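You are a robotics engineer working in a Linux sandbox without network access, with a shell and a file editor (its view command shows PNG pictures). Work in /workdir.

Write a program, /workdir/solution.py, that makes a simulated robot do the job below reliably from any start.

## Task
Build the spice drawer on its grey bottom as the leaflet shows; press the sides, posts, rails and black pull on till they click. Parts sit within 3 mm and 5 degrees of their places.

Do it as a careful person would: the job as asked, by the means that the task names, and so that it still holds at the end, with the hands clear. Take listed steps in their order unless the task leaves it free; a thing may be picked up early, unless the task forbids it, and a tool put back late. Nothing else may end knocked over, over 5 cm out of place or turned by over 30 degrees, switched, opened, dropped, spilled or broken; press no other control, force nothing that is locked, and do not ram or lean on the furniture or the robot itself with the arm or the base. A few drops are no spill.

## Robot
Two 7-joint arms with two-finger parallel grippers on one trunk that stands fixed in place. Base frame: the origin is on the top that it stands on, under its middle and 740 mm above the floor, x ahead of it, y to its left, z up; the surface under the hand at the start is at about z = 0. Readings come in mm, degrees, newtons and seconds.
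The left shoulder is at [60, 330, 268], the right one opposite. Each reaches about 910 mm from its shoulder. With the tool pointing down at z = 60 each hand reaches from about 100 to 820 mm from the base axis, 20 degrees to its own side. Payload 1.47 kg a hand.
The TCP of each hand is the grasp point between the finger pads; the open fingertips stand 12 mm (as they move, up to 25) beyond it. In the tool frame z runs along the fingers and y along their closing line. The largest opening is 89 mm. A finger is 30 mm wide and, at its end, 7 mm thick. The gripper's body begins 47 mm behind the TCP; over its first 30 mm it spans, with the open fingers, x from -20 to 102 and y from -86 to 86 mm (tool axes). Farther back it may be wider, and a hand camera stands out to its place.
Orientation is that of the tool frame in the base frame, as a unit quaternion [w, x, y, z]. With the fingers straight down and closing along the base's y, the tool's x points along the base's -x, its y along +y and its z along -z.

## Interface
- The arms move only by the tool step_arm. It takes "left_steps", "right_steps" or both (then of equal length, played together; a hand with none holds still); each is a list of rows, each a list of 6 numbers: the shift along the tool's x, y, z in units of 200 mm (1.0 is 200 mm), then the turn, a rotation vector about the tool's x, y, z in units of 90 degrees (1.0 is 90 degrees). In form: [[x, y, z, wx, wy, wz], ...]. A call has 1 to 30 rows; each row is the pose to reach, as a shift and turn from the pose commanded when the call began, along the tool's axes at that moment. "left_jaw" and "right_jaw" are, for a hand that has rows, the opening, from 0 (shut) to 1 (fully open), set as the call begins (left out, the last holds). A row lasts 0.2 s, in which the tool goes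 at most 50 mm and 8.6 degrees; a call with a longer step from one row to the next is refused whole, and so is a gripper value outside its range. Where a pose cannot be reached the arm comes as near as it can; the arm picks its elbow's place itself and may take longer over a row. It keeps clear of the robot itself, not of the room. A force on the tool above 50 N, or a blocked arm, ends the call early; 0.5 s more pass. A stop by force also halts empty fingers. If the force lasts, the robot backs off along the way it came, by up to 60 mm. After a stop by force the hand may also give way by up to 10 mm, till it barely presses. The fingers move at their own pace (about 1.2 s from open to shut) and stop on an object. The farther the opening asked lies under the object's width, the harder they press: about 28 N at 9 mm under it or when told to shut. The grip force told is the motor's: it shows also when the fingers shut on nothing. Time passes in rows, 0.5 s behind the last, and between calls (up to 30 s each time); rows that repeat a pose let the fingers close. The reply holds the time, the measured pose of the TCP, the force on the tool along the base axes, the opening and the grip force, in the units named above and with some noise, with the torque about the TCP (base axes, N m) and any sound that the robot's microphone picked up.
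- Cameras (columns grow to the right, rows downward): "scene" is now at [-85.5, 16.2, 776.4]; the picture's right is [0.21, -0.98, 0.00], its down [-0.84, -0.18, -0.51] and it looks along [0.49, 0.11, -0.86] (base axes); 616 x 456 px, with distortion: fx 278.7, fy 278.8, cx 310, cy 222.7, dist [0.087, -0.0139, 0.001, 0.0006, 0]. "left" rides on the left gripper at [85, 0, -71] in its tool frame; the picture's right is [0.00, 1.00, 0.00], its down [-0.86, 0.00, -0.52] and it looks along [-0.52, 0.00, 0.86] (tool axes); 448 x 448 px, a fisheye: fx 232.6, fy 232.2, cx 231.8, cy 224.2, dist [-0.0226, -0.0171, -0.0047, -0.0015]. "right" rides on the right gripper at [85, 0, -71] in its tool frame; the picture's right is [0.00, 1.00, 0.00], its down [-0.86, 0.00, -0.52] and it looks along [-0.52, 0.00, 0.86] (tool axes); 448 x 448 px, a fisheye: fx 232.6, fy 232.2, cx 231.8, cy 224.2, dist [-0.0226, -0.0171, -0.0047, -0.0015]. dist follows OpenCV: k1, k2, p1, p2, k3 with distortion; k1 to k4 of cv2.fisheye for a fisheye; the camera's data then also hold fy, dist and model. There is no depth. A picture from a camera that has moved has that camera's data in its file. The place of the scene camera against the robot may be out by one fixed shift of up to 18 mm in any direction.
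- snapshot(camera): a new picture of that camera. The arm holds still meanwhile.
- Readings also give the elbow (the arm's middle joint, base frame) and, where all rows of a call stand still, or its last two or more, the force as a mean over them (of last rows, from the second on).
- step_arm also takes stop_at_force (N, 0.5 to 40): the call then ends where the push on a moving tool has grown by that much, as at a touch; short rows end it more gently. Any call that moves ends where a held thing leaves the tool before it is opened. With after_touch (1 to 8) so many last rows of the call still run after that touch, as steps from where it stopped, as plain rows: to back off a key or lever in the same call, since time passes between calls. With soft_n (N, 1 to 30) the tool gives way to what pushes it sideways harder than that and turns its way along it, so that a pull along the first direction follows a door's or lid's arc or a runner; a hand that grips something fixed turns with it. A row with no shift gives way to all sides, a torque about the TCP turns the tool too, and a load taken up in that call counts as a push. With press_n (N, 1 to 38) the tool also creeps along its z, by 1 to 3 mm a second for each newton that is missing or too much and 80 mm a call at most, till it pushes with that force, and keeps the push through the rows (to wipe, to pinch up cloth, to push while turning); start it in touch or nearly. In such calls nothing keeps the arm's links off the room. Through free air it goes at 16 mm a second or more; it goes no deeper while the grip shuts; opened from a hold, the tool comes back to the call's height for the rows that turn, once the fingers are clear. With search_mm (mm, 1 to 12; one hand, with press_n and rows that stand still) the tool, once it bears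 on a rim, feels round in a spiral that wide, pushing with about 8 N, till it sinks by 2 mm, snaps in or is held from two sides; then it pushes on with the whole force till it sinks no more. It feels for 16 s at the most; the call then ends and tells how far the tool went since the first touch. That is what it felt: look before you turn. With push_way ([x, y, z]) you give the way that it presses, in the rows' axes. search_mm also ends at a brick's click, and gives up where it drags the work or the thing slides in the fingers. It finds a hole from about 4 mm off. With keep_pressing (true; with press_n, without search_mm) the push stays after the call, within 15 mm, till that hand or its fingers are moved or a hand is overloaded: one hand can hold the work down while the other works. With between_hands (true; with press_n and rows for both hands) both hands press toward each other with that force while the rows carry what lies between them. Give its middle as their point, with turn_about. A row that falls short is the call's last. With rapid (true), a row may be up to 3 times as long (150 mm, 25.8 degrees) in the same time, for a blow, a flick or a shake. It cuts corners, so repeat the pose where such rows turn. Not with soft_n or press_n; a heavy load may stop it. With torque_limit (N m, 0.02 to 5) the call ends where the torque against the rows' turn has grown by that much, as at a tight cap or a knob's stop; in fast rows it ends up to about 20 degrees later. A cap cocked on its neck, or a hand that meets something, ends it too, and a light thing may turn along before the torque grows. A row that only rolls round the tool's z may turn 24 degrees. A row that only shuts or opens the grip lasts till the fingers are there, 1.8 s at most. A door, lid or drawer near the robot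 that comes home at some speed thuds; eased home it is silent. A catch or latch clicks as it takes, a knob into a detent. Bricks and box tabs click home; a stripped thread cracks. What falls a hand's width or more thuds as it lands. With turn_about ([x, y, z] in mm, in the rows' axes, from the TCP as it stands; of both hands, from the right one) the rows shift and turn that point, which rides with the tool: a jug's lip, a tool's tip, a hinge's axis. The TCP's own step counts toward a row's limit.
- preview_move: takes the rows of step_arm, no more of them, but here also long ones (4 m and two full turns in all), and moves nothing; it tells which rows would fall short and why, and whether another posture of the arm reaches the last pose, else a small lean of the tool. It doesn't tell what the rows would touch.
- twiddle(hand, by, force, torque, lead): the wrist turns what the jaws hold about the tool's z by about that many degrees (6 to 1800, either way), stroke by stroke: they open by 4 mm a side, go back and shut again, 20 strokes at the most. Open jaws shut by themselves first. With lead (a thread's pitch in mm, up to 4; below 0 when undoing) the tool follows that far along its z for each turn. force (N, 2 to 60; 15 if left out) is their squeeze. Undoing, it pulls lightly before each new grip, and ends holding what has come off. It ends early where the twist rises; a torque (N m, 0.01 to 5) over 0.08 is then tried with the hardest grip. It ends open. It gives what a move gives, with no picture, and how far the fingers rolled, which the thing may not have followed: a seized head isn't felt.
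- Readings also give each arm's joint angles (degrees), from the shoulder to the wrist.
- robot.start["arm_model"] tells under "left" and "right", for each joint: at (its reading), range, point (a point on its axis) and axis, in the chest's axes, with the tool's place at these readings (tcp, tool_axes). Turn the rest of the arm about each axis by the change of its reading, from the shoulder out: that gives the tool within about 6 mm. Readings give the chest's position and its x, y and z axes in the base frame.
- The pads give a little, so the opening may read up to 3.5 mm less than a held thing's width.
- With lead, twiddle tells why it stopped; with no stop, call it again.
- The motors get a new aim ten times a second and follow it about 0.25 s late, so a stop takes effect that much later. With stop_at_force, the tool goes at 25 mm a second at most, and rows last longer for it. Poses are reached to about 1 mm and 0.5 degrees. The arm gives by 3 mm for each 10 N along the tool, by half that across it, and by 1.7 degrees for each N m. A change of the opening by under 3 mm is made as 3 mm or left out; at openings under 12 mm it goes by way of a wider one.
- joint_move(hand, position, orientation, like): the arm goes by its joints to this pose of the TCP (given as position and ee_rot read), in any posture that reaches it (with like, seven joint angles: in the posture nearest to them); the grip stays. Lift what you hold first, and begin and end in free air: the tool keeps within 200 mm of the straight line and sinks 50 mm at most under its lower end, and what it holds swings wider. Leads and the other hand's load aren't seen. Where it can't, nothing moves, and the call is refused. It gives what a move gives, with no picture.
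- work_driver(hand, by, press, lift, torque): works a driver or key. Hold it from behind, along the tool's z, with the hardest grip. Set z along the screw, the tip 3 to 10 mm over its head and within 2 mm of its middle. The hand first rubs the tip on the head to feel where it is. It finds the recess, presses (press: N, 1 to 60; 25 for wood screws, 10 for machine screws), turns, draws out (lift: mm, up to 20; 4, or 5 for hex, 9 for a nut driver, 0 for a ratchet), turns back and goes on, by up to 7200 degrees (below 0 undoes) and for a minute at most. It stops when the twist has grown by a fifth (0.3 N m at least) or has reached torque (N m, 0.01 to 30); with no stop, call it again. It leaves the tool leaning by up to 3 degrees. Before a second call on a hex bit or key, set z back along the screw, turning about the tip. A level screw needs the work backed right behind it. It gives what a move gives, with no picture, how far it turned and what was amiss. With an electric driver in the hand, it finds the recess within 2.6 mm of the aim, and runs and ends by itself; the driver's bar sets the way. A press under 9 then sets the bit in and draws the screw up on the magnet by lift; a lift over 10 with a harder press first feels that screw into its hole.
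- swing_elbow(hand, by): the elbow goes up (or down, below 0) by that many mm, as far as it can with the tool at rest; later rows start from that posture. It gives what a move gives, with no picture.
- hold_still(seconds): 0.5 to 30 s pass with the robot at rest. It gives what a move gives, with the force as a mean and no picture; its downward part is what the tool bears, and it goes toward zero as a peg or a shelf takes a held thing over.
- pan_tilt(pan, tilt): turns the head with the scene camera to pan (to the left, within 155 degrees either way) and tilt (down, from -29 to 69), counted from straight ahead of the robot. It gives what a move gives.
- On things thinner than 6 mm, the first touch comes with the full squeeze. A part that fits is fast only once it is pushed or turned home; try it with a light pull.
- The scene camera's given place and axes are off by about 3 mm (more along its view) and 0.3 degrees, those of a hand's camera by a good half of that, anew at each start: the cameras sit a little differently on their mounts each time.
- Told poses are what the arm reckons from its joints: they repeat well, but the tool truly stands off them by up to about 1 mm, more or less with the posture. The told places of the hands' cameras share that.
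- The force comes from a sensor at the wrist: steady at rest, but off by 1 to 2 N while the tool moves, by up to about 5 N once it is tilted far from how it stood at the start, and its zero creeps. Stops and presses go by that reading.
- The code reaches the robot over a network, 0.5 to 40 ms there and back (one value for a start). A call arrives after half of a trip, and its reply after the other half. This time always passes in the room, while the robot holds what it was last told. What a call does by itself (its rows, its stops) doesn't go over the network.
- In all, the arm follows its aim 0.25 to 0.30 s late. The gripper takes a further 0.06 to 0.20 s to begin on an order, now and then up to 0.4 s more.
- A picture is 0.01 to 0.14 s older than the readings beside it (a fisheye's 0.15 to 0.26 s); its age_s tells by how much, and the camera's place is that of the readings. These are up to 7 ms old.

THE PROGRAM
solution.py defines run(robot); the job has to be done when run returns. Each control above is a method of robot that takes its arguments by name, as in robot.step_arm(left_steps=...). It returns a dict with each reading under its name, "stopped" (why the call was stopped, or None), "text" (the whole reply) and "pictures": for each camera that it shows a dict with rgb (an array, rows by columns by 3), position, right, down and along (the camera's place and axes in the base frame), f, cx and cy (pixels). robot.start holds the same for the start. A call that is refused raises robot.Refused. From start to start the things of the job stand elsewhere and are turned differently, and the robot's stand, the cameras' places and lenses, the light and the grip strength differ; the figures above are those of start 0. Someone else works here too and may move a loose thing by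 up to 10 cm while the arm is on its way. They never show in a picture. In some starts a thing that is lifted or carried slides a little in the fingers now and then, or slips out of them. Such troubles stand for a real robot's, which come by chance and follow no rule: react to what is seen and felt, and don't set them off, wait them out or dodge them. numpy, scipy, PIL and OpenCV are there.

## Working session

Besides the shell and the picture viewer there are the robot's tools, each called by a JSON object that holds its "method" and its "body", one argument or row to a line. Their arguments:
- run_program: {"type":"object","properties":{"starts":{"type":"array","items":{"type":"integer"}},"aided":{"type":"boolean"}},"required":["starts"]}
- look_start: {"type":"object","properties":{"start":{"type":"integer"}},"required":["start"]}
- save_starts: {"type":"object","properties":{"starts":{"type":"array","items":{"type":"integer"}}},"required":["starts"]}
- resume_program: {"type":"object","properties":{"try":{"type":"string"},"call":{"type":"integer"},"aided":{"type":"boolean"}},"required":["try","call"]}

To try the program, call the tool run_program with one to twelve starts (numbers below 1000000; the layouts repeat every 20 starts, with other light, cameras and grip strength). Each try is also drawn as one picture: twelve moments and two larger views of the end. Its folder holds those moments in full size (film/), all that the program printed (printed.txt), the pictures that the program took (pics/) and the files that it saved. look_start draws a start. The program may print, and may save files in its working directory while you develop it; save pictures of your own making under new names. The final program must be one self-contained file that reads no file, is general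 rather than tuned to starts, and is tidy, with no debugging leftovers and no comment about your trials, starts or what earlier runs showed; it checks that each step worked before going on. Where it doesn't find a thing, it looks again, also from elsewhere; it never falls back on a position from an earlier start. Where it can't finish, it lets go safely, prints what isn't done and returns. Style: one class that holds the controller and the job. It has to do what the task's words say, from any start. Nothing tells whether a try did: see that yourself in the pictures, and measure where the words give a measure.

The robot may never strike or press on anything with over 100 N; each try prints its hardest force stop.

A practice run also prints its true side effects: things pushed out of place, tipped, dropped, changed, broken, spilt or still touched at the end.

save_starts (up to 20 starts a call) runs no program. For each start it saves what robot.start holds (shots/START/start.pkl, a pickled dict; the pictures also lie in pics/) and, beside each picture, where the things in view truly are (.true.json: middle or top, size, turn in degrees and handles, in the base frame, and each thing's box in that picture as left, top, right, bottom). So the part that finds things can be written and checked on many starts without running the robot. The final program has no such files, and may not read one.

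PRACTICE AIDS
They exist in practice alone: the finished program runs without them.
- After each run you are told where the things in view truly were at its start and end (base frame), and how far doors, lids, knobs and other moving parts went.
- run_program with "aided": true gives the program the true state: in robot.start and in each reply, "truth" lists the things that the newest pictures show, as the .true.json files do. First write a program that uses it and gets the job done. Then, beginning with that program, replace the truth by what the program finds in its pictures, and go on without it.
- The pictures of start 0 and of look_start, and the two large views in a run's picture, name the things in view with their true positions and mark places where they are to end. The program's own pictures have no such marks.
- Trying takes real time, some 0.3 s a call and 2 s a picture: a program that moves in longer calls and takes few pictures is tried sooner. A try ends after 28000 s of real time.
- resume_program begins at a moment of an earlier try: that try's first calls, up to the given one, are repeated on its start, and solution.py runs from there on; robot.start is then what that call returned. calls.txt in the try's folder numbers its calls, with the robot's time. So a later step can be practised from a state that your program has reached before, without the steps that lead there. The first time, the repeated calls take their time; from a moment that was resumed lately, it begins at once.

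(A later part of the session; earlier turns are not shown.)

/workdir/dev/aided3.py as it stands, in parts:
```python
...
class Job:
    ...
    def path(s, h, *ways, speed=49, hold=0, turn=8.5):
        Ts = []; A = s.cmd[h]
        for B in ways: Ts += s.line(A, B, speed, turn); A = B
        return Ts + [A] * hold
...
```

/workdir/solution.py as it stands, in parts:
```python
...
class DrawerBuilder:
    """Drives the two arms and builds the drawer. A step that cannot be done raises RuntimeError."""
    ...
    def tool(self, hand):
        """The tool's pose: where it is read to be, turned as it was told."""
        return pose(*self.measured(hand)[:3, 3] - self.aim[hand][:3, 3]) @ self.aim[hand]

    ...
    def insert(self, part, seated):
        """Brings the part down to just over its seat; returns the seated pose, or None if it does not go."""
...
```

{"method": "run_program", "body": {
  "starts": [21]
}}

```text
start 21: the program ran to its end; ended at 323 s after 282 calls; force stops 0; side effects: none; picture: runs/013_start21/film.png
truly, at the start (base frame, mm): drawer back middle [355.0, -232.0, 43.0], turned 0.0 degrees; oak drawer front middle [355.0, 549.0, 71.0], turned 180.0 degrees; oak divider middle [355.0, 352.0, 38.0], turned 0.0 degrees; oak divider middle [355.0, 392.0, 38.0], turned 0.0 degrees; oak divider middle [355.0, 432.0, 38.0], turned 0.0 degrees; walnut divider middle [355.0, -112.0, 38.0], turned 0.0 degrees; walnut divider middle [355.0, -152.0, 38.0], turned 0.0 degrees; walnut divider middle [355.0, -192.0, 38.0], turned 0.0 degrees; left drawer side middle [355.0, 310.0, 50.0], turned -90.0 degrees; right drawer side middle [355.0, -70.0, 50.0], turned -90.0 degrees; rail post middle [445.0, 485.0, 39.0],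 turned -90.0 degrees; rail post middle [490.0, 485.0, 39.0], turned -90.0 degrees; rail post middle [405.0, -285.0, 39.0], turned -90.0 degrees; rail post middle [460.0, -285.0, 39.0], turned -90.0 degrees; gallery rail middle [305.0, 483.0, 34.0], turned -90.0 degrees; gallery rail middle [305.0, -332.0, 34.0], turned -90.0 degrees
truly, at the end (base frame, mm): drawer back middle [491.0, 120.0, 59.0], turned -90.0 degrees; oak drawer front middle [368.0, 513.0, 53.0], turned -171.0 degrees; oak divider middle [355.0, 352.0, 38.0], turned 0.0 degrees; oak divider middle [355.0, 392.0, 38.0], turned 0.0 degrees; oak divider middle [355.0, 432.0, 38.0], turned 0.0 degrees; walnut divider middle [355.0, -112.0, 38.0], turned 0.0 degrees; walnut divider middle [355.0, -152.0, 38.0], turned 0.0 degrees; walnut divider middle [355.0, -192.0, 38.0], turned 0.0 degrees; left drawer side middle [373.0, 244.0, 54.0], turned -90.0 degrees; right drawer side middle [373.0, -4.0, 54.0], turned -90.0 degrees; rail post middle [405.0, -285.0, 39.0], turned -90.0 degrees; rail post middle [460.0, -285.0, 39.0], turned -90.0 degrees; gallery rail middle [305.0, 483.0, 34.0], turned -90.0 degrees; gallery rail middle [305.0, -332.0, 34.0], turned -90.0 degrees; edge pull middle [285.0, -283.0, 32.0], turned 0.0 degrees
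left side: in
right side: in
back: in
Stopped: the front is not to be found.
Not done: front, oak divider 1, oak divider 2, oak divider 3, walnut divider 1, walnut divider 2, walnut divider 3, post 1, post 2, post 3, post 4, left rail, right rail, pull
```

```bash
cd /workdir; cat runs/013_start21/dev.txt | cut -c1-170
```

```text
   fit find_bottom [ 1.89  0.31  3.18  0.23 -0.08  0.03] 0.90 138
   fit find_bottom [-1.13  0.26  3.17  0.22 -0.08  3.03] 0.91 138
   fit find_bottom [ 1.89  0.21  3.17  0.22 -0.08 -2.97] 0.90 138
   fit find_bottom [ 3.07  0.19  0.02 -0.06  0.14  0.99] 0.34 138
   fit find_bottom [-0.57  5.14  2.13 -0.    0.07 -2.96] 0.53 135
   fit find_bottom [-0.39  2.34  2.71  0.05 -0.04 -2.32] 0.39 138
   fit find_bottom [ 4.63  2.93  3.3  -0.04 -0.   -2.01] 0.34 133
   fit find_bottom [ 3.88  2.51  0.69 -0.03  0.03 -2.02] 0.31 132
   fit calibrate [-0.34 -2.6  -3.69 -0.04 -0.16  0.05] 0.95 130
   fit calibrate [-1.24 -2.02 -3.69 -0.04  0.06  0.11] 0.96 114
   fit calibrate [-0.56 -1.97 -3.85  0.1  -0.19 -0.  ] 0.95 115
   mount right [-0.01  1.48 -3.27 -0.13 -0.09 -0.05] [372.17 119.32  31.     0.     0.     0.08]
   fit calibrate [ 0.13 -0.03  0.09  0.01 -0.05 -0.  ] 0.95 128
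   fit calibrate [-0.1  -0.    0.08  0.08 -0.    0.05] 0.96 113
   fit calibrate [-0.26 -0.03 -0.08 -0.01 -0.11 -0.06] 0.96 113
   mount right [ 0.06  1.48 -3.27 -0.13 -0.11 -0.05] [372.17 119.33  31.     0.     0.     0.08]
   fit calibrate [ 0.9   2.24  3.51 -0.06 -0.05 -0.15] 0.89 130
   fit calibrate [ 1.15 -0.2   3.27  0.43  0.05 -0.08] 0.91 114
   fit calibrate [-0.61  2.01  2.97 -0.26 -0.08 -0.24] 0.90 115
   mount left [0.63 0.19 3.38 0.27 0.05 0.03] [372.52 120.37  31.     0.     0.    -0.08]
   fit calibrate [-0.08  0.33  0.32 -0.11 -0.24 -0.  ] 0.89 130
   fit calibrate [-0.05 -0.23  0.07  0.19  0.08  0.08] 0.91 115
   fit calibrate [-0.14 -0.03 -0.24 -0.03 -0.12 -0.09] 0.90 115
   mount left [0.58 0.26 3.39 0.28 0.05 0.03] [372.53 120.37  31.     0.     0.    -0.09]
left side 37.0 #20
   fit <genexpr> [-0.47 -0.52 -0.41  0.    0.   -0.05] 0.76 78
   fit see_held [-0.23  0.48  0.27  0.   -0.02  0.03] 0.76 40
   fit see_held [ 0.02 -0.01 -0.05  0.    0.   -0.05] 0.80 40
   mount left [ 0.5   0.25  3.39  0.28  0.08 -0.  ] [372.53 120.37  31.     0.     0.    -0.05]
   fit see_drawer [ 0.15  0.09 -0.15  0.   -0.    0.09] 0.91 42
   fit see_drawer [ 0. -0. -0.  0.  0.  0.] 0.90 43
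   joints [ -8. -18.  28. 154.  12.  43.  15.]
     #30 insert z 14.8 err [-0.01  0.35  0.34] [-0.08 -0.09 -3.48  0.03  0.    0.03]
     #31 feel h 0.3 [0. 0.] err [-0.11  0.45 -0.26] [-0.02 -0.21 -0.12  0.02 -0.02 -0.02] 
     #32 feel h -1.0 [0. 0.] err [-0.11  0.45  0.14] [-0.12 -0.11  0.38 -0.04 -0.05 -0.03] 
     #33 feel h -2.3 [0. 0.] err [0.09 0.25 1.14] [ 0.18 -0.91  1.58 -0.06 -0.08 -0.01] 
     #34 feel h -2.3 [-0.   1.1] err [ 0.09 -0.55  1.14] [-0.12 -2.61  3.08 -0.16  0.02 -0.03] B
     #35 feel h -2.3 [ 0.  -1.1] err [-0.31  0.45 -0.46] [-0.02  0.19  0.08 -0.02  0.   -0.03] B
     #36 feel h -3.6 [ 0.  -1.1] err [-0.01  0.65  0.14] [-0.22  0.09 -0.02  0.   -0.01 -0.03] 
     #37 feel h -4.9 [ 0.  -1.1] err [-0.11  0.55  0.44] [ 0.18 -0.01  0.08  0.03  0.02 -0.03] 
     #38 press z 1.0 err [0.99 0.24 3.7 ] [-0.12  0.99  6.78  0.06  0.09 -0.06]
     #39 press z 0.8 err [ 2.24 -0.18  6.65] [-2.82  0.69 15.78  0.02  0.22 -0.05]
      heard snap 57.3
     #40 press z -0.2 err [ 3.81 -0.79  8.81] [-2.22 -1.01 18.58  0.04  0.25 -0.05]
     #41 press z -0.1 err [0.53 0.22 2.1 ] [ 1.48  1.59  5.38  0.01 -0.07 -0.07]
   fit see_drawer [-0.52 -0.4  -0.36  0.01 -0.   -0.03] 0.80 171
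   fit see_drawer [ 0.02 -0.02 -0.02  0.    0.    0.03] 0.89 67
   fit check [ 0.    0.03 -0.02 -0.   -0.   -0.05] 0.93 37
right side 61.7 #44
   fit <genexpr> [-0.47 -1.48 -0.39  0.    0.    0.07] 0.86 78
   fit see_held [-0.25 -0.17  0.26 -0.   -0.03  0.09] 0.81 44
   fit see_held [-0.2  -0.07  0.24  0.   -0.04  0.04] 0.86 43
   mount right [ 0.02  1.45 -3.27 -0.14 -0.11 -0.02] [372.16 120.06  31.     0.     0.    -0.05]
   fit see_drawer [-0.77 -0.76 -0.4  -0.   -0.    0.07] 0.96 33
   fit see_drawer [-0.02 -0.01 -0.01 -0.    0.    0.01] 0.96 32
   joints [ -4.  14.  53. 127. -15.  46.  53.]
     #54 insert z 14.8 err [-0.12 -0.19  0.31] [ 0.04  0.36  0.29 -0.07 -0.04 -0.03]
     #55 feel h 0.3 [0. 0.] err [-0.02 -0.59 -0.29] [-0.06 -0.27 -0.31  0.04  0.01  0.  ] 
     #56 feel h -1.0 [0. 0.] err [-0.02 -0.49 -0.19] [-0.06 -0.67 -0.21  0.09 -0.01 -0.01] 
     #57 feel h -2.3 [0. 0.] err [-0.02 -0.39  0.11] [ 0.24 -0.37 -0.01  0.04 -0.03 -0.01] 
     #58 feel h -3.6 [0. 0.] err [-0.22 -0.39  0.51] [ 0.14 -0.37  0.19  0.08  0.   -0.04] 
     #59 press z 1.1 err [0.87 0.33 3.77] [-1.06 -1.37  9.19  0.02  0.06 -0.06]
     #60 press z 1.0 err [2.26 1.9  6.82] [-1.76 -2.77 15.79 -0.08  0.13 -0.06]
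      heard snap 81.1
     #61 press z -0.1 err [3.17 2.83 8.88] [ 0.64 -0.77 18.19  0.02  0.25 -0.05]
     #62 press z -0.1 err [0.69 0.36 2.  ] [ 0.94  1.53  4.79  0.15 -0.04 -0.08]
   fit see_drawer [ 0.34 -0.43 -0.36 -0.01 -0.   -0.03] 0.88 138
   fit see_drawer [ 0.01  0.   -0.02  0.    0.   -0.01] 0.90 29
   fit check [-0.01 -0.55 -0.8   0.    0.27  0.2 ] 0.92 36
back 85.5 #65
   fit <genexpr> [-0.44 -0.47 -0.19  0.    0.    0.08] 0.84 62
   fit see_held [-0.04  0.22  0.    0.    0.01  0.01] 0.80 41
   fit see_held [ 0.19  0.13  0.05  0.    0.02 -0.06] 0.76 41
   fit see_drawer [ 0.53  0.49  0.2   0.    0.   -0.05] 0.87 76
   fit see_drawer [-0.13  0.03 -0.01  0.    0.    0.02] 0.85 34
   joints [ 15.  38.  44.  86. -27.  67. 148.]
     #75 insert z 60.9 err [-0.03  0.17 -0.07] [-0.09 -0.01  2.18  0.    0.03 -0.01]
     #76 feel h 0.3 [0. 0.] err [ 0.37 -0.43 -0.27] [-0.07 -0.26  0.01  0.03 -0.02  0.01] 
     #77 feel h -1.0 [0. 0.] err [ 0.17 -0.03  0.43] [-0.17  0.84  1.61 -0.11 -0.05  0.02] 
      heard pop 100.4
     #78 feel h -1.0 [ 1.1 -0. ] err [-0.13 -0.03  0.33] [-0.87  0.54  1.61 -0.16  0.04 -0.05] B
     #79 feel h -1.0 [-1.1  0. ] err [ 0.57 -0.53  0.13] [ 0.63  0.54  1.01 -0.06  0.    0.06] B
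      heard snap 103.0
     #80 feel h -2.3 [-1.1  0. ] err [ 0.77 -0.03  0.43] [ 2.03  0.34 -0.69  0.05 -0.01  0.08] 
      heard pop 103.7
     #81 feel h -3.6 [-0.65  0.07] err [-0.28  1.09  1.63] [ 1.03 -0.66  2.21  0.14  0.05  0.07] 
     #82 feel h -3.6 [-1.1 -0.8] err [0.27 0.97 1.13] [ 2.53  0.54  1.01  0.2  -0.05  0.08] B
      heard snap 106.3
     #83 feel h -3.6 [ 1.1 -0.8] err [-0.93  0.57  0.53] [-1.87  1.14  0.91  0.08  0.15  0.  ] B
     #84 feel h -4.9 [ 0.69 -0.55] err [-0.32  0.32  1.23] [-2.67  1.14  1.91  0.    0.13  0.  ] 
     #85 feel h -6.2 [ 0.1 -0.3] err [0.07 0.17 0.23] [-0.97  0.64  0.81  0.06  0.04  0.04] 
     #86 insert z 2.8 err [-0.43 -0.23  0.33] [-0.17  0.54  0.51  0.   -0.03  0.  ]
     #87 press z -0.2 err [0.62 0.45 1.96] [-0.37  1.94  3.81 -0.16  0.04  0.  ]
     #88 press z -0.2 err [0.75 0.3  2.59] [-0.77  0.14  5.41 -0.14  0.09  0.04]
     #89 press z -0.2 err [0.64 0.23 2.  ] [-0.67  0.24  5.51 -0.22  0.09  0.02]
   fit see_drawer [-0.27 -0.04 -0.05  0.   -0.   -0.04] 0.82 168
   fit see_drawer [-0.14  0.03  0.01  0.    0.   -0.01] 0.88 42
   fit check [ 0.05  0.09 -0.41  0.    0.22  0.01] 0.84 62
front 116.5 #92
   fit <genexpr> [-0.87 -0.79 -0.23  0.    0.   -0.01] 0.67 128
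   fit see_held [-0.47  0.44  0.08  0.   -0.01 -0.05] 0.80 60
   fit see_held [ 0.8   0.77 -0.3   0.    0.03 -0.17] 0.70 60
   fit see_drawer [ 0.41  0.76  0.05 -0.    0.01  0.22] 0.75 130
   fit see_drawer [-0.03 -0.07  0.01  0.    0.   -0.03] 0.79 75
   joints [-12. -72.  50. 153.  47.  90. 104.]
     #102 insert z 61.1 err [-0.09  0.4   0.09] [ 0.09 -0.34 -4.01  0.03  0.01  0.02]
     #103 feel h 0.3 [0. 0.] err [-0.29  0.4  -0.01] [0.24 0.08 0.12 0.01 0.04 0.  ] 
     #104 feel h -1.0 [0. 0.] err [-0.29  0.8  -0.11] [ 0.04 -0.22  0.72  0.06  0.01  0.03] 
     #105 feel h -2.3 [0. 0.] err [-0.29  0.4   0.69] [ 0.04 -1.12  2.32  0.17 -0.03  0.05] 
     #106 feel h -2.3 [-1.1 -0. ] err [0.11 0.5  0.79] [ 2.04 -0.12  1.62  0.16 -0.16  0.06] B
     #107 feel h -2.3 [1.1 0. ] err [-0.39 -0.1   0.49] [-0.66 -0.02  1.82  0.21  0.02  0.07] B
     #108 feel h -2.3 [1.1 0.8] err [0.21 0.7  0.79] [-0.46 -0.82  1.82  0.17  0.05  0.  ] B
     #109 feel h -2.3 [-1.1  0.8] err [0.41 0.4  0.39] [ 2.54  0.28  0.82  0.15 -0.24  0.09] B
     #110 feel h -3.6 [-0.54  0.86] err [0.15 0.04 1.29] [ 0.34 -0.92  3.82  0.29 -0.09  0.12] 
     #111 feel h -3.6 [-1.1 -0.8] err [0.21 1.1  0.39] [ 1.64  1.68  3.12  0.33 -0.18  0.09] B
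      heard pop 138.8
     #112 feel h -3.6 [ 1.1 -0.8] err [-0.79 -0.    0.39] [-0.46  0.28  2.32  0.27  0.08  0.1 ] B
      heard snap 140.0
     #113 feel h -3.6 [-1.7  0.4] err [0.71 0.4  0.69] [ 2.24 -0.62  1.52  0.11 -0.25  0.07] B
      heard pop 141.1
     #114 feel h -3.6 [1.7 0.4] err [-0.29  0.09  0.59] [-0.76  0.48  1.12  0.15  0.12 -0.02] B
      heard snap 141.9
     #115 feel h -3.6 [ 1.7 -0.4] err [-0.59  0.29  0.39] [-0.66  0.78  1.32  0.17  0.09 -0.06] B
     #116 feel h -3.6 [-1.7 -0.4] err [0.41 0.3  0.29] [ 2.74 -1.02  0.62  0.09 -0.24  0.08] B
     #117 feel h -4.9 [-1.1  -0.63] err [0.21 0.33 1.29] [ 1.34 -0.62  3.52  0.17 -0.14  0.11] 
     #118 feel h -4.9 [-1.7  1.5] err [0.41 0.2  0.69] [ 0.54 -0.82  2.52  0.2  -0.1  -0.07] B
     #119 feel h -4.9 [1.7 1.5] err [-0.49  0.39  0.39] [-1.46  0.88  1.22  0.11  0.08 -0.06] B
     #120 feel h -6.2 [1.38 1.7 ] err [-0.37  0.    1.39] [-1.16 -0.72  3.62  0.29  0.03 -0.01] 
     #122 insert z 60.6 err [ 0.41  0.5  -0.41] [ 0.07  0.07 -0.11  0.01  0.    0.  ]
     #123 feel h 0.3 [0. 0.] err [ 0.21  0.4  -0.41] [ 0.07 -0.29  0.33  0.01 -0.03  0.03] 
     #124 feel h -1.0 [0. 0.] err [0.21 0.5  0.49] [-0.13 -0.09  0.13 -0.01 -0.04  0.02] 
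     #125 feel h -2.3 [0. 0.] err [ 0.21  1.   -0.21] [ 0.37  0.01  0.23 -0.01  0.    0.04] 
     #126 feel h -3.6 [0. 0.] err [ 0.21  0.7  -0.41] [0.17 0.11 0.33 0.   0.   0.03] 
      STOP stopped in row 4 (left hand): the force on the tool changed by as much as was asked; the commanded pose now lies on the row's line, as far along as the tool go
     #127 insert z 44.5 err [0. 0. 0.] [-0.13  0.01  0.13 -0.03  0.    0.  ]
     #128 feel h 0.3 [0. 0.] err [0.21 0.1  0.6 ] [-0.63  0.21  0.33 -0.01  0.06 -0.06] 
     #129 feel h -1.0 [0. 0.] err [-0.09  0.1   0.3 ] [-0.43 -0.19  0.43 -0.02  0.01 -0.04] 
     #130 feel h -2.3 [0. 0.] err [-0.09  0.2   0.1 ] [-0.13  0.01  0.43 -0.03  0.01  0.  ] 
     #131 feel h -3.6 [0. 0.] err [-0.39  0.2   0.7 ] [-0.23  0.11  0.33 -0.05  0.   -0.01] 
      STOP stopped in row 4 (left hand): the force on the tool changed by as much as was asked; the commanded pose now lies on the row's line, as far along as the tool go
     #132 insert z 36.2 err [0. 0. 0.] [ 0.07  0.31  0.13 -0.04  0.02 -0.01]
     #133 feel h 0.3 [0. 0.] err [ 0.11 -0.   -0.2 ] [-0.03  0.11  0.13 -0.04  0.    0.  ] 
     #134 feel h -1.0 [0. 0.] err [ 0.11  0.2  -0.3 ] [ 0.07  0.11  0.33 -0.03  0.02  0.  ] 
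     #135 feel h -2.3 [0. 0.] err [-0.19  0.4   0.  ] [ 0.07  0.01  0.13 -0.02  0.02  0.  ] 
     #136 feel h -3.6 [0. 0.] err [-0.09  0.1   0.5 ] [-0.43 -0.49  2.23  0.13  0.02  0.03] 
     #137 feel h -3.6 [-1.1 -0. ] err [-0.09 -0.1   0.5 ] [ 0.57 -0.29  1.63  0.14 -0.06 -0.07] B
     #138 feel h -3.6 [1.1 0. ] err [-0.49  0.7   0.2 ] [ 0.57  0.01  1.13  0.09 -0.04 -0.06] B
     #139 feel h -4.9 [1.1 0. ] err [-0.29 -0.1   0.9 ] [-0.23  0.41  2.53  0.23 -0.04 -0.01] 
     #140 feel h -4.9 [1.1 0.8] err [-0.59 -0.3   1.3 ] [-0.13 -1.99  3.03  0.17 -0.06 -0.04] B
     #141 feel h -4.9 [-1.1  0.8] err [ 0.81 -0.1   1.1 ] [ 0.97 -2.79  3.73  0.23 -0.16 -0.19] B
     #142 feel h -4.9 [-1.1 -0.8] err [0.41 1.1  0.6 ] [ 2.27  1.11  2.33  0.25 -0.26 -0.29] B
     #143 feel h -4.9 [ 1.1 -0.8] err [-0.29  0.4   0.6 ] [-0.43  0.71  2.53  0.27  0.    0.01] B
     #144 feel h -4.9 [-1.7  0.4] err [ 0.71 -0.3   1.  ] [ 2.47 -0.49  1.83  0.14 -0.2  -0.3 ] B
     #145 feel h -4.9 [1.7 0.4] err [-0.69  0.29  1.3 ] [-0.73 -0.99  2.13  0.09  0.06  0.01] B
     #146 feel h -4.9 [ 1.7 -0.4] err [-0.59  0.19  0.7 ] [-0.73  0.61  3.93  0.22 -0.02 -0.03] B
     #147 feel h -4.9 [-1.7 -0.4] err [ 0.41 -0.3   0.9 ] [ 2.57  0.41  1.83  0.17 -0.19 -0.3 ] B
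     #148 feel h -4.9 [-1.7  1.5] err [ 0.41 -0.9   1.6 ] [ 2.27 -1.59  2.33  0.06 -0.17 -0.29] B
     #149 feel h -4.9 [1.7 1.5] err [-0.19  0.39  1.1 ] [-1.93 -1.39  2.83  0.16  0.05 -0.01] B
      heard pop 175.0
     #150 feel h -4.9 [ 1.7 -1.5] err [-0.19  0.29  0.4 ] [-1.13  0.61  1.73  0.12  0.03 -0.13] B
     #151 feel h -4.9 [-1.7 -1.5] err [0.41 0.   0.6 ] [ 2.47 -0.79  1.33  0.06 -0.18 -0.31] B
     #152 feel h -6.2 [-1.15 -1.68] err [ 0.36 -0.22  1.4 ] [ 1.57 -1.49  2.73  0.21 -0.2  -0.25] 
      STOP stopped in row 6 (left hand): the force on the tool changed by as much as was asked; the commanded pose now lies on the row's line, as far along as the tool go
   fit <genexpr> [ 1.56 -0.97 -0.12  0.    0.    0.  ] 0.67 128
   fit see_held [-1.79  0.03  0.08  0.   -0.01 -0.26] 0.53 60
   fit see_held [-1.53 -0.27  0.04  0.   -0.   -0.35] 0.51 60
   fit see_drawer [ 0.46  0.57  0.11 -0.    0.01  0.16] 0.78 130
   fit see_drawer [-0.1  -0.14  0.01  0.    0.   -0.06] 0.80 75
   joints [-12. -73.  50. 154.  47.  91. 104.]
     #168 insert z 60.4 err [-1.18  1.37 -0.6 ] [ 0.11  0.08  0.16 -0.01  0.02  0.01]
     #169 feel h 0.3 [0. 0.] err [-1.08  1.27 -0.7 ] [-0.34  0.03  0.17  0.   -0.03  0.  ] 
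     #170 feel h -1.0 [0. 0.] err [-1.08  1.27 -0.9 ] [-0.34  0.03  0.27 -0.02 -0.04  0.  ] 
     #171 feel h -2.3 [0. 0.] err [-1.08  1.47 -1.3 ] [-0.04 -0.17  0.07  0.02  0.02  0.  ] 
     #172 feel h -3.6 [0. 0.] err [-0.98  0.47 -0.4 ] [-0.14  0.43  0.27  0.01  0.01 -0.01] 
      STOP stopped in row 8 (left hand): the force on the tool changed by as much as was asked; the commanded pose now lies on the row's line, as far along as the tool go
     #173 insert z 23.9 err [0. 0. 0.] [ 0.06 -1.47  2.27 -0.1   0.03 -0.07]
     #174 feel h 0.3 [0. 0.] err [0.02 0.77 0.5 ] [ 1.06 -0.17  0.47  0.09 -0.15 -0.17] 
     #175 feel h -1.0 [0. 0.] err [0.12 0.57 1.1 ] [ 0.46 -0.87  2.37  0.19 -0.09 -0.16] 
     #176 feel h -1.0 [-1.1 -0. ] err [0.62 0.48 0.6 ] [ 1.86 -0.37  3.07  0.32 -0.2  -0.26] B
     #177 feel h -1.0 [1.1 0. ] err [-0.58  0.87  0.7 ] [ 0.06 -1.07  2.27  0.24 -0.05 -0.16] B
     #178 feel h -1.0 [1.1 0.8] err [-0.58  0.07  0.7 ] [-0.14 -0.87  2.27  0.2  -0.04 -0.18] B
     #179 feel h -1.0 [-1.1  0.8] err [0.72 0.48 1.1 ] [ 1.86 -1.37  1.87  0.15 -0.2  -0.28] B
     #180 feel h -1.0 [-1.1 -0.8] err [0.42 1.28 0.7 ] [ 2.66  0.43  1.77  0.27 -0.21 -0.32] B
     #181 feel h -1.0 [ 1.1 -0.8] err [-0.68  0.77  0.5 ] [-0.14  0.23  1.97  0.24 -0.04 -0.13] B
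     #182 feel h -1.0 [-1.7   0.39] err [ 0.92 -0.02  0.9 ] [ 2.56 -0.67  1.67  0.07 -0.18 -0.33] B
     #183 feel h -1.0 [1.7  0.41] err [-0.88  0.67  0.7 ] [-1.74 -1.77  2.07  0.16  0.02 -0.12] B
     #184 feel h -1.0 [ 1.7  -0.39] err [-0.88  1.07  0.5 ] [-1.14  0.43  1.57  0.16  0.   -0.1 ] B
     #185 feel h -1.0 [-1.7  -0.41] err [0.22 0.08 0.9 ] [ 2.76 -0.77  1.27  0.09 -0.22 -0.36] B
     #186 feel h -2.3 [-1.09 -0.58] err [ 0.51 -0.05  1.7 ] [ 1.96  0.03  5.37  0.18 -0.17 -0.25] 
      heard pop 217.1
     #187 feel h -2.3 [-1.71  1.49] err [-0.07 -0.12  1.6 ] [ 2.66 -1.97  4.07  0.17 -0.28 -0.43] B
     #188 feel h -2.3 [1.69 1.51] err [-0.97  0.77  2.  ] [-3.24 -1.47  6.07  0.16  0.08 -0.08] B
     #189 feel h -2.3 [ 1.71 -1.49] err [-0.89  1.77  1.6 ] [-2.04  2.23  5.77  0.13 -0.01 -0.12] B
     #190 feel h -2.3 [-1.69 -1.51] err [1.21 0.58 1.3 ] [ 2.66  0.33  3.47  0.12 -0.21 -0.22] B
     #192 insert z 61.1 err [0.12 0.87 0.1 ] [-0.17 -0.14  0.11 -0.04 -0.06  0.  ]
     #193 feel h 0.3 [0. 0.] err [ 0.42  0.57 -0.1 ] [ 0.13  0.07 -0.04  0.02  0.07  0.  ] 
     #194 feel h -1.0 [0. 0.] err [0.32 1.07 0.2 ] [0.23 0.07 0.16 0.02 0.09 0.  ] 
     #195 feel h -2.3 [0. 0.] err [ 0.12  1.07 -0.4 ] [ 0.03  0.07 -0.04  0.02  0.05  0.  ] 
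     #196 feel h -3.6 [0. 0.] err [ 0.12  0.97 -0.4 ] [-0.17 -0.03 -0.24  0.02  0.02  0.  ] 
      STOP stopped in row 8 (left hand): the force on the tool changed by as much as was asked; the commanded pose now lies on the row's line, as far along as the tool go
     #197 insert z 24.2 err [0. 0. 0.] [-0.27  0.17  1.76  0.06  0.05 -0.03]
     #198 feel h 0.3 [0. 0.] err [-0.78  0.37  0.1 ] [-0.27  0.27  0.06  0.    0.01 -0.01] 
     #199 feel h -1.0 [0. 0.] err [-0.88 -0.03  0.4 ] [-0.17 -0.63  1.26  0.13  0.01 -0.02] 
     #200 feel h -1.0 [-1.1 -0. ] err [-0.88  0.68  0.5 ] [ 0.33 -0.73  1.56  0.17 -0.04 -0.09] B
     #201 feel h -1.0 [1.1 0. ] err [-0.78  0.27 -0.1 ] [ 0.13  0.27  0.66 -0.01  0.08 -0.01] B
     #202 feel h -2.3 [1.1 0. ] err [-0.78  0.17  1.1 ] [-0.47  0.87  4.16  0.01  0.08 -0.03] 
     #203 feel h -2.3 [1.1 0.8] err [-0.98 -0.13  1.1 ] [-0.17 -1.53  4.36  0.09 -0.02 -0.05] B
     #204 feel h -2.3 [-1.1  0.8] err [0.52 0.58 1.  ] [ 2.53  0.37  4.66 -0.03 -0.22 -0.19] B
     #205 feel h -2.3 [-1.1 -0.8] err [0.12 1.18 1.  ] [ 1.93  1.47  5.06 -0.01 -0.18 -0.25] B
     #206 feel h -2.3 [ 1.1 -0.8] err [-0.88  0.57  1.1 ] [-1.27  0.87  5.36  0.1   0.09 -0.09] B
     #207 feel h -2.3 [-1.7   0.39] err [ 0.32 -0.22  1.  ] [ 2.53 -1.03  3.86  0.04 -0.19 -0.25] B
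     #208 feel h -2.3 [1.7  0.41] err [-0.88  0.67  1.3 ] [-2.17  0.17  6.26  0.08  0.12 -0.03] B
     #209 feel h -2.3 [ 1.7  -0.39] err [-1.18  0.67  1.2 ] [-1.57  0.57  5.06  0.07  0.09 -0.02] B
     #210 feel h -2.3 [-1.7  -0.41] err [0.02 0.38 0.9 ] [ 3.03 -0.43  3.56  0.11 -0.23 -0.28] B
     #211 feel h -2.3 [-1.71  1.49] err [ 0.23 -0.42  1.2 ] [ 1.93 -1.53  4.06  0.18 -0.17 -0.28] B
     #212 feel h -2.3 [1.69 1.51] err [-1.17  0.77  1.3 ] [-1.97 -0.53  5.46  0.18  0.06 -0.02] B
     #213 feel h -2.3 [ 1.71 -1.49] err [-0.99  1.47  1.3 ] [-1.47  1.37  5.26  0.14  0.08  0.  ] B
     #214 feel h -2.3 [-1.69 -1.51] err [0.21 0.08 0.8 ] [ 2.63  1.17  3.86  0.11 -0.17 -0.24] B
      STOP stopped in row 5 (left hand): the force on the tool changed by as much as was asked; the commanded pose now lies on the row's line, as far along as the tool go
   fit <genexpr> [-0.68  2.02  0.6   0.    0.   -0.06] 0.68 128
   fit see_held [ 0.45  0.54 -0.24  0.    0.05  0.01] 0.74 60
   fit see_held [-0.67  0.66  0.13 -0.   -0.02  0.04] 0.68 60
   fit see_drawer [-0.37  0.13  0.48 -0.01  0.   -0.07] 0.78 134
   fit see_drawer [-0.04 -0.09  0.01  0.    0.   -0.04] 0.82 76
   joints [-14. -76.  51. 153.  49.  92. 102.]
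     #230 insert z 61.1 err [-0.06 -0.53  0.05] [-0.03 -0.02 -0.01 -0.02  0.05 -0.01]
     #231 feel h 0.3 [0. 0.] err [ 0.04 -0.33 -0.35] [-0.04  0.29  0.27  0.   -0.01  0.  ] 
     #232 feel h -1.0 [0. 0.] err [-0.16 -0.43 -0.05] [-0.04 -0.01  0.97  0.15  0.01  0.02] 
     #233 feel h -2.3 [0. 0.] err [-0.26 -0.33  0.75] [-0.64 -0.81  4.17  0.41 -0.07  0.03] 
     #234 feel h -2.3 [-1.1 -0. ] err [ 0.04 -0.32  0.55] [ 0.56 -1.11  3.97  0.44 -0.15 -0.1 ] B
     #235 feel h -2.3 [1.1 0. ] err [-0.26 -0.13  0.55] [-1.54 -0.21  3.87  0.35  0.12  0.08] B
     #236 feel h -2.3 [1.1 0.8] err [0.14 0.07 0.55] [-2.44 -1.11  4.17  0.33  0.05 -0.01] B
     #237 feel h -2.3 [-1.1  0.8] err [ 0.14 -0.12 -0.15] [ 0.86 -0.61  2.87  0.26 -0.16 -0.13] B
     #238 feel h -2.3 [-1.1 -0.8] err [ 0.04  0.18 -0.15] [ 0.26  0.69  1.97  0.28 -0.08 -0.03] B
     #239 feel h -2.3 [ 1.1 -0.8] err [-0.36 -0.13 -0.15] [-1.54  0.59  1.57  0.21  0.08  0.01] B
     #240 feel h -2.3 [-1.7   0.39] err [0.54 0.18 0.15] [ 0.36 -0.51  1.37  0.15 -0.12 -0.09] B
     #241 feel h -2.3 [1.7  0.41] err [-0.26  0.07 -0.05] [-2.14 -0.41  1.87  0.23  0.08 -0.04] B
     #242 feel h -2.3 [ 1.7  -0.39] err [-0.36  0.37 -0.25] [-1.44  0.79  1.57  0.22  0.03 -0.08] B
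     #243 feel h -2.3 [-1.7  -0.41] err [ 0.24  0.28 -0.25] [ 1.46  0.39  1.17  0.18 -0.19 -0.18] B
     #244 feel h -2.3 [-1.71  1.49] err [-0.26 -0.32 -0.05] [ 1.26 -0.61  1.87  0.16 -0.19 -0.18] B
     #245 feel h -2.3 [1.69 1.51] err [-0.76  0.07 -0.55] [-1.44  0.19  1.47  0.16  0.09 -0.03] B
     #246 feel h -2.3 [ 1.71 -1.49] err [-0.17  0.47 -0.25] [-0.84  0.29  0.47  0.07  0.05 -0.07] B
     #247 feel h -3.6 [ 1.71 -1.49] err [-0.27  0.17  0.55] [-0.94 -0.71  2.87  0.21 -0.   -0.06] 
     #248 feel h -3.6 [-1.69 -1.51] err [ 0.33 -0.12  0.25] [ 1.16  0.29  1.57  0.22 -0.15 -0.15] B
     #250 insert z 60.5 err [ 0.24  0.17 -0.55] [-0.11 -0.07 -0.07  0.02 -0.02  0.  ]
     #251 feel h 0.3 [0. 0.] err [ 0.44  0.17 -0.85] [-0.13  0.26  0.14 -0.01 -0.01 -0.01] 
     #252 feel h -1.0 [0. 0.] err [ 0.24  0.17 -0.35] [-0.03  0.26  0.24 -0.02  0.01  0.  ] 
     #253 feel h -2.3 [0. 0.] err [ 0.24  0.47 -0.65] [-0.23  0.36  0.44  0.03 -0.03  0.  ] 
     #254 feel h -3.6 [0. 0.] err [ 0.14 -0.13  0.05] [-0.53 -0.54  2.54  0.21 -0.04  0.02] 
     #255 feel h -3.6 [-1.1 -0. ] err [ 0.54  0.08 -0.05] [ 0.37  0.56  1.74  0.16 -0.13 -0.08] B
     #256 feel h -3.6 [1.1 0. ] err [-0.16  0.37  0.35] [-1.23 -0.34  2.24  0.2  -0.01  0.07] B
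     #257 feel h -3.6 [1.1 0.8] err [-0.16 -0.33  0.35] [-1.13 -0.24  1.84  0.17  0.04  0.03] B
     #258 feel h -3.6 [-1.1  0.8] err [0.34 0.48 0.35] [ 0.67 -0.34  1.84  0.13 -0.1  -0.09] B
     #259 feel h -3.6 [-1.1 -0.8] err [ 0.04  0.08 -0.05] [ 0.97  0.36  1.54  0.24 -0.13 -0.12] B
     #260 feel h -3.6 [ 1.1 -0.8] err [-0.16 -0.23 -0.25] [-1.33 -0.24  1.94  0.23  0.02  0.04] B
     #261 feel h -3.6 [-1.7   0.39] err [0.64 0.28 0.05] [ 0.87 -0.54  1.74  0.13 -0.08 -0.1 ] B
     #262 feel h -3.6 [1.7  0.41] err [-0.46  0.17 -0.25] [-2.03 -0.44  2.44  0.22  0.06 -0.04] B
     #263 feel h -3.6 [ 1.7  -0.39] err [-0.36  0.17 -0.25] [-1.13  0.76  2.04  0.24  0.06 -0.04] B
     #264 feel h -3.6 [-1.7  -0.41] err [-0.06  0.28 -0.15] [ 0.97 -0.64  1.64  0.12 -0.12 -0.13] B
     #265 feel h -3.6 [-1.71  1.49] err [0.34 0.08 0.05] [ 1.07 -0.94  2.14  0.19 -0.11 -0.14] B
     #266 feel h -3.6 [1.69 1.51] err [-0.26 -0.13 -0.55] [-2.03 -0.04  1.64  0.1   0.08 -0.06] B
     #267 feel h -3.6 [ 1.71 -1.49] err [-0.27  0.37 -0.35] [-1.13  0.36  0.04  0.13  0.15 -0.06] B
     #268 feel h -4.9 [ 1.71 -1.49] err [-0.47 -0.03  0.45] [-1.03 -0.94  2.84  0.21  0.08 -0.05] 
     #269 feel h -4.9 [-1.69 -1.51] err [0.53 0.48 0.05] [ 0.87 -0.64  2.14  0.17 -0.13 -0.11] B
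      STOP stopped in row 8 (left hand): the force on the tool changed by as much as was asked; the commanded pose now lies on the row's line, as far along as the tool go
   fit <genexpr> [ 3.51 -1.19 -0.09  0.    0.    0.29] 0.18 128
   fit <genexpr> [-3.24  2.02  0.03  0.    0.   -0.04] 0.17 112
   fit <genexpr> [ 3.36  0.33 -0.    0.    0.   -0.5 ] 0.48 81
   fit <genexpr> [-0.87  1.07  0.01  0.    0.   -0.42] 0.48 81
   fit <genexpr> [-0.92  0.76 -0.04  0.    0.   -0.51] 0.45 82
   fit <genexpr> [ 2.18  0.2  -0.01  0.    0.   -0.1 ] 0.43 82
   fit <genexpr> [ 1.8   0.67  0.01  0.    0.   -0.49] 0.51 82
   fit <genexpr> [-2.85  0.21  0.01  0.    0.   -0.47] 0.51 82
   fit <genexpr> [-1.36 -1.03  0.06  0.    0.    1.03] 0.44 82
   fit <genexpr> [-0.7   0.69  0.01  0.    0.   -0.49] 0.48 82
```

View /workdir/runs/013_start21/film.png

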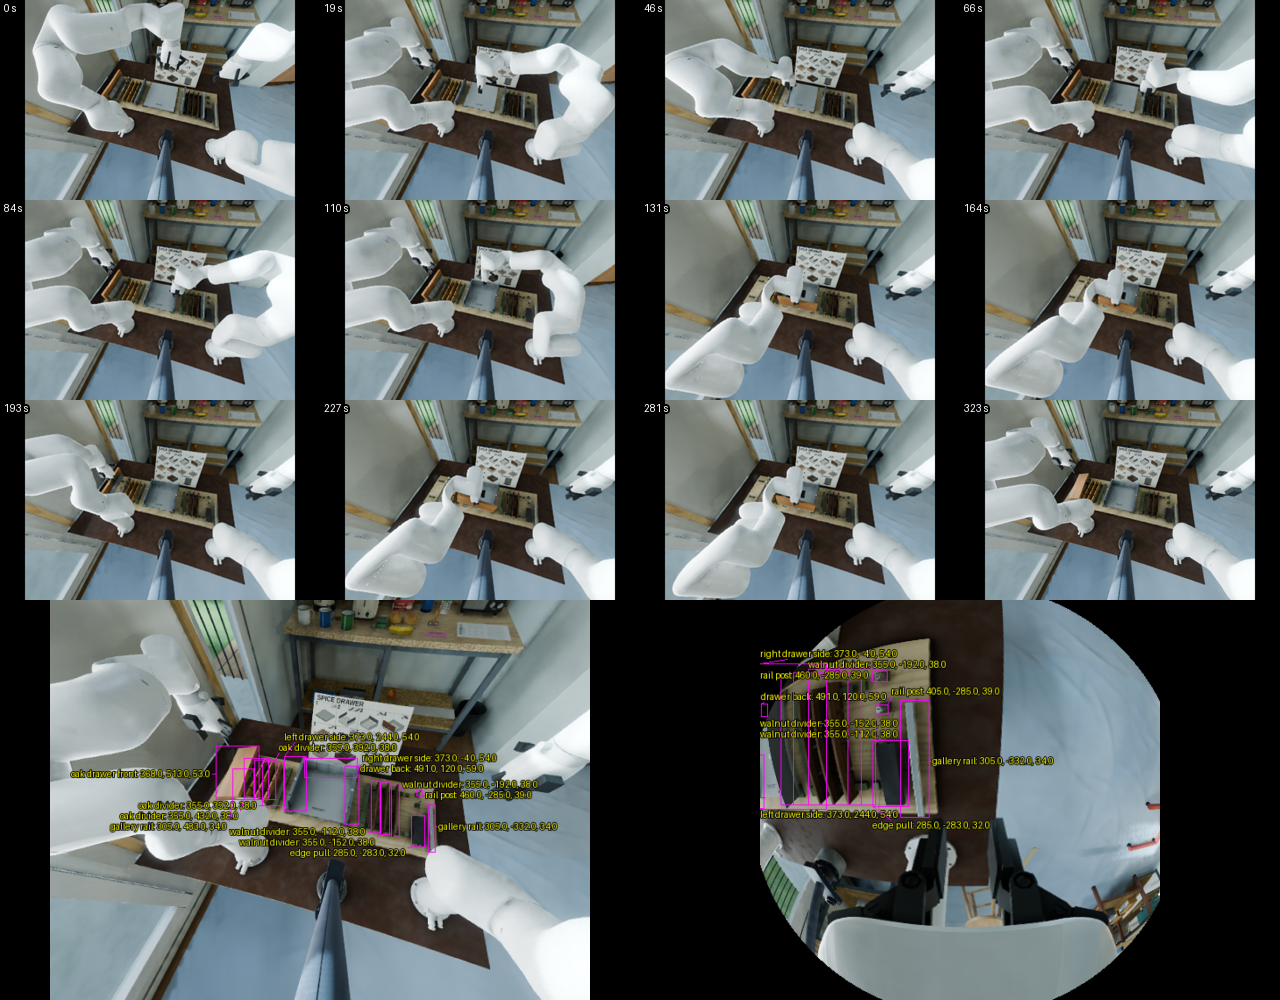

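```bash
cd /workdir && cat > dev/replay.py <<'E'
import pickle, sys, numpy as np, importlib.util, os
def load(run):
    f=open(f'/workdir/runs/{run}/rec.pkl','rb'); start=pickle.load(f); calls=[]
    while True:
        try: calls.append(pickle.load(f))
        except EOFError: break
    return start,calls
def module(path):
    src=open(path).read().split('# ---- development only')[0]
    import types; m=types.ModuleType('m'); exec(src,m.__dict__); return m
class Fake:
    class Refused(Exception): pass
    def __init__(s,run): s.start,s.calls=load(run); s.n=0; s.hook=None
    def __getattr__(s,name):
        def call(**kw):
            nm,k,out=s.calls[s.n]; assert nm==name,(nm,name,s.n); s.n+=1
            if s.hook: s.hook(s.n,nm,k,out)
            return out
        return call
E
cat > dev/t5.py <<'E'
import sys; sys.path.insert(0,'/workdir/dev')
from replay import *
np.set_printoptions(precision=2,suppress=True,linewidth=170)
run='013_start21'; m=module(f'/workdir/runs/{run}/solution.py'); r=Fake(run); b=m.DrawerBuilder(r)
from scipy.spatial.transform import Rotation as R
def hook(n,nm,k,out):
    if nm=='step_arm' and (99<=n<=126 or 72<n<78):
        h='left' if 'left_steps' in k else 'right'
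        q=out[h+'_ee_rot']; Rm=R.from_quat(np.roll(q,-1)).as_matrix()
        print(n,h,q,R.from_matrix(Rm@b.aim[h][:3,:3].T).as_rotvec(degrees=True), np.array(out[h+'_position'])-b.aim[h][:3,3], out[h+'_width'])
    if nm=='snapshot':
        h=k['camera']; p=out['pictures'][h]; Rc=np.transpose([p[x] for x in('right','down','along')])
        rel=b.aim[h][:3,:3].T@Rc
        print(n,'snap',h,R.from_matrix(rel).as_euler('xyz',degrees=True), b.aim[h][:3,:3].T@(np.array(p['position'])-b.tool(h)[:3,3]))
    if n==104: print(out['text'])
r.hook=hook
b.run()
E
python dev/t5.py
```

```text
4 snap left [-31.23  -0.18  89.98] [ 84.5  -0.4 -71.4]
7 snap right [-30.89  -0.06  89.81] [ 84.4   -0.06 -71.  ]
9 snap right [-31.26  -0.21  89.94] [ 85.2    0.34 -70.6 ]
11 snap right [-30.9   -0.11  89.94] [ 84.6    0.04 -70.8 ]
15 snap left [-31.25  -0.18  90.08] [ 84.6   -0.09 -71.3 ]
17 snap left [-31.31   0.03  90.06] [ 84.8    0.51 -71.1 ]
19 snap left [-31.16  -0.03  89.97] [ 85.1   -0.49 -70.9 ]
22 snap left [-31.36  -0.16  90.06] [ 84.73  -0.14 -71.  ]
27 snap left [-31.16  -0.14  89.76] [ 84.4  -0.5 -71.1]
29 snap left [-31.14  -0.1   89.92] [ 84.65   0.02 -70.9 ]
44 snap left [-31.28  -0.05  90.18] [ 84.61   0.09 -71.  ]
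left side: in
46 snap right [-31.01  -0.25  90.06] [ 84.83   0.58 -70.7 ]
51 snap right [-31.23  -0.08  89.81] [ 85.    -0.02 -70.8 ]
53 snap right [-31.2   -0.14  89.88] [ 84.96   0.05 -70.2 ]
65 snap right [-31.24  -0.15  90.11] [ 85.04   0.71 -70.5 ]
right side: in
67 snap right [-31.14   0.04  89.95] [ 84.75  -0.33 -70.5 ]
72 snap right [-30.92   0.05  89.77] [ 84.7   -0.12 -70.6 ]
73 right [0.0, 0.743, -0.669, -0.001] [ 0.08  0.09 -0.02] [ 0.17 -0.17 -0.39] 12.0
74 snap right [-31.33   0.05  90.04] [ 85.46   0.07 -70.3 ]
75 right [0.0, -0.707, 0.708, 0.001] [ 0.08  0.08 -0.07] [-0.03  0.17 -0.07] 12.0
76 right [0.0, -0.707, 0.708, 0.001] [ 0.08  0.08 -0.07] [ 0.37 -0.43 -0.27] 12.0
77 right [0.001, 0.707, -0.707, 0.001] [-0.16  0.    0.01] [ 0.17 -0.03  0.43] 12.0
92 snap right [-31.12  -0.07  89.82] [ 85.12   0.01 -70.6 ]
back: in
94 snap left [-31.12  -0.31  89.98] [ 84.51  -0.06 -71.2 ]
99 snap left [-31.25   0.11  89.89] [ 84.4   -0.55 -71.1 ]
100 left [-0.001, 0.67, 0.743, 0.001] [ 0.16  0.01 -0.02] [ 0.2   0.42 -0.23] 18.1
101 snap left [-31.     0.02  90.02] [ 85.32  -0.58 -71.5 ]
102 left [-0.001, 0.705, 0.71, 0.001] [0.16 0.   0.28] [-0.09  0.4   0.09] 18.1
103 left [0.0, 0.705, 0.71, 0.0] [-0.    0.    0.28] [-0.29  0.4  -0.01] 18.1
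104 left [-0.001, 0.705, 0.71, 0.001] [0.16 0.   0.28] [-0.29  0.8  -0.11] 18.1
time_s: 131.8
left_position: [232.2, 120.5, 178.8]
left_ee_rot: [-0.001, 0.705, 0.71, 0.001]
left_force: [0.0, -0.3, -4.3]
left_torque: [0.05, 0.01, 0.04]
left_width: 18.1
left_finger_force: 28.1
left_joint angles: [-14.0, -67.3, 53.3, 154.0, 47.9, 84.0, 97.2]
left_elbow: [-180.0, 227.1, 410.1]
right_position: [339.7, -419.9, 280.3]
right_ee_rot: [0.001, 1.0, -0.001, 0.001]
right_force: [-0.2, 0.2, 0.3]
right_torque: [-0.03, -0.03, 0.0]
right_width: 26.4
right_finger_force: 0.1
right_joint angles: [-19.2, -36.8, 1.1, 140.7, 0.6, 76.0, -18.3]
right_elbow: [-65.9, -285.0, 534.2]
left joints allow a turn about the tool's z of: [360.0, -90.0]
chest position: [-0.1, -0.1, 268.0]
chest axes: [[1.0, 0.0, 0.0], [0.0, 1.0, 0.0], [0.0, 0.0, 1.0]]
head pan, tilt: [14.0, 58.5]
105 left [-0.001, 0.704, 0.71, 0.002] [ 0.24 -0.08  0.36] [-0.29  0.4   0.69] 18.1
106 left [0.0, 0.704, 0.71, 0.004] [ 0.32 -0.32  0.36] [0.11 0.5  0.79] 18.1
107 left [-0.002, 0.706, 0.708, 0.001] [0.24 0.08 0.04] [-0.39 -0.1   0.49] 18.1
108 left [-0.001, 0.707, 0.707, 0.0] [ 0.08  0.08 -0.12] [0.21 0.7  0.79] 18.1
109 left [0.003, 0.706, 0.708, 0.004] [ 0.08 -0.57  0.04] [0.41 0.4  0.39] 18.1
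110 left [-0.001, 0.706, 0.708, 0.003] [ 0.32 -0.16  0.04] [0.15 0.04 1.29] 18.1
111 left [-0.001, 0.706, 0.708, 0.005] [ 0.49 -0.32  0.04] [0.21 1.1  0.39] 18.1
112 left [-0.003, 0.706, 0.708, 0.002] [0.41 0.08 0.04] [-0.79 -0.    0.39] 18.1
113 left [0.002, 0.706, 0.708, 0.003] [ 0.08 -0.41  0.04] [0.71 0.4  0.69] 18.1
114 left [-0.003, 0.707, 0.707, 0.0] [ 0.24  0.24 -0.12] [-0.29  0.09  0.59] 18.1
115 left [-0.002, 0.708, 0.706, 0.001] [ 0.24  0.08 -0.28] [-0.59  0.29  0.39] 18.1
116 left [0.003, 0.706, 0.708, 0.003] [ 0.   -0.49  0.04] [0.41 0.3  0.29] 18.1
117 left [0.001, 0.706, 0.708, 0.003] [ 0.16 -0.32  0.04] [0.21 0.33 1.29] 18.1
118 left [-0.001, 0.708, 0.706, 0.002] [ 0.24 -0.08 -0.28] [0.41 0.2  0.69] 18.1
119 left [-0.004, 0.707, 0.707, 0.0] [ 0.32  0.32 -0.12] [-0.49  0.39  0.39] 18.1
120 left [-0.003, 0.707, 0.707, 0.002] [ 0.41  0.08 -0.12] [-0.37  0.    1.39] 18.1
121 left [0.001, 0.707, 0.708, -0.001] [-0.16 -0.   -0.04] [-0.17  0.4   0.39] 18.1
122 left [0.001, 0.707, 0.707, -0.001] [-0.16 -0.   -0.12] [ 0.41  0.5  -0.41] 18.1
123 left [0.001, 0.707, 0.708, -0.001] [-0.16 -0.   -0.04] [ 0.21  0.4  -0.41] 18.1
124 left [0.001, 0.707, 0.708, -0.001] [-0.16 -0.   -0.04] [0.21 0.5  0.49] 18.1
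125 left [0.001, 0.707, 0.708, -0.001] [-0.16 -0.   -0.04] [ 0.21  1.   -0.21] 18.1
126 left [0.001, 0.707, 0.707, -0.001] [-0.16 -0.   -0.12] [ 0.21  0.7  -0.41] 18.1
160 snap left [-31.01   0.02  90.28] [ 84.03  -0.25 -71.2 ]
165 snap left [-31.13  -0.34  90.03] [ 84.2    0.06 -71.2 ]
167 snap left [-31.1    0.08  90.02] [ 85.35  -0.56 -71.1 ]
222 snap left [-30.79   0.15  90.01] [ 84.07  -0.55 -71.6 ]
227 snap left [-31.11  -0.15  89.82] [ 84.5   -0.24 -71.2 ]
229 snap left [-31.25   0.61  89.85] [ 85.69  -1.59 -71.  ]
277 snap left [-30.99  -0.1   90.41] [ 84.43   0.42 -71.4 ]
279 snap left [-30.98  -0.2   90.12] [ 84.25   0.77 -71.3 ]
281 snap left [-30.87  -0.29  90.21] [ 84.14   0.26 -71.5 ]
Stopped: the front is not to be found.
Not done: front, oak divider 1, oak divider 2, oak divider 3, walnut divider 1, walnut divider 2, walnut divider 3, post 1, post 2, post 3, post 4, left rail, right rail, pull
```

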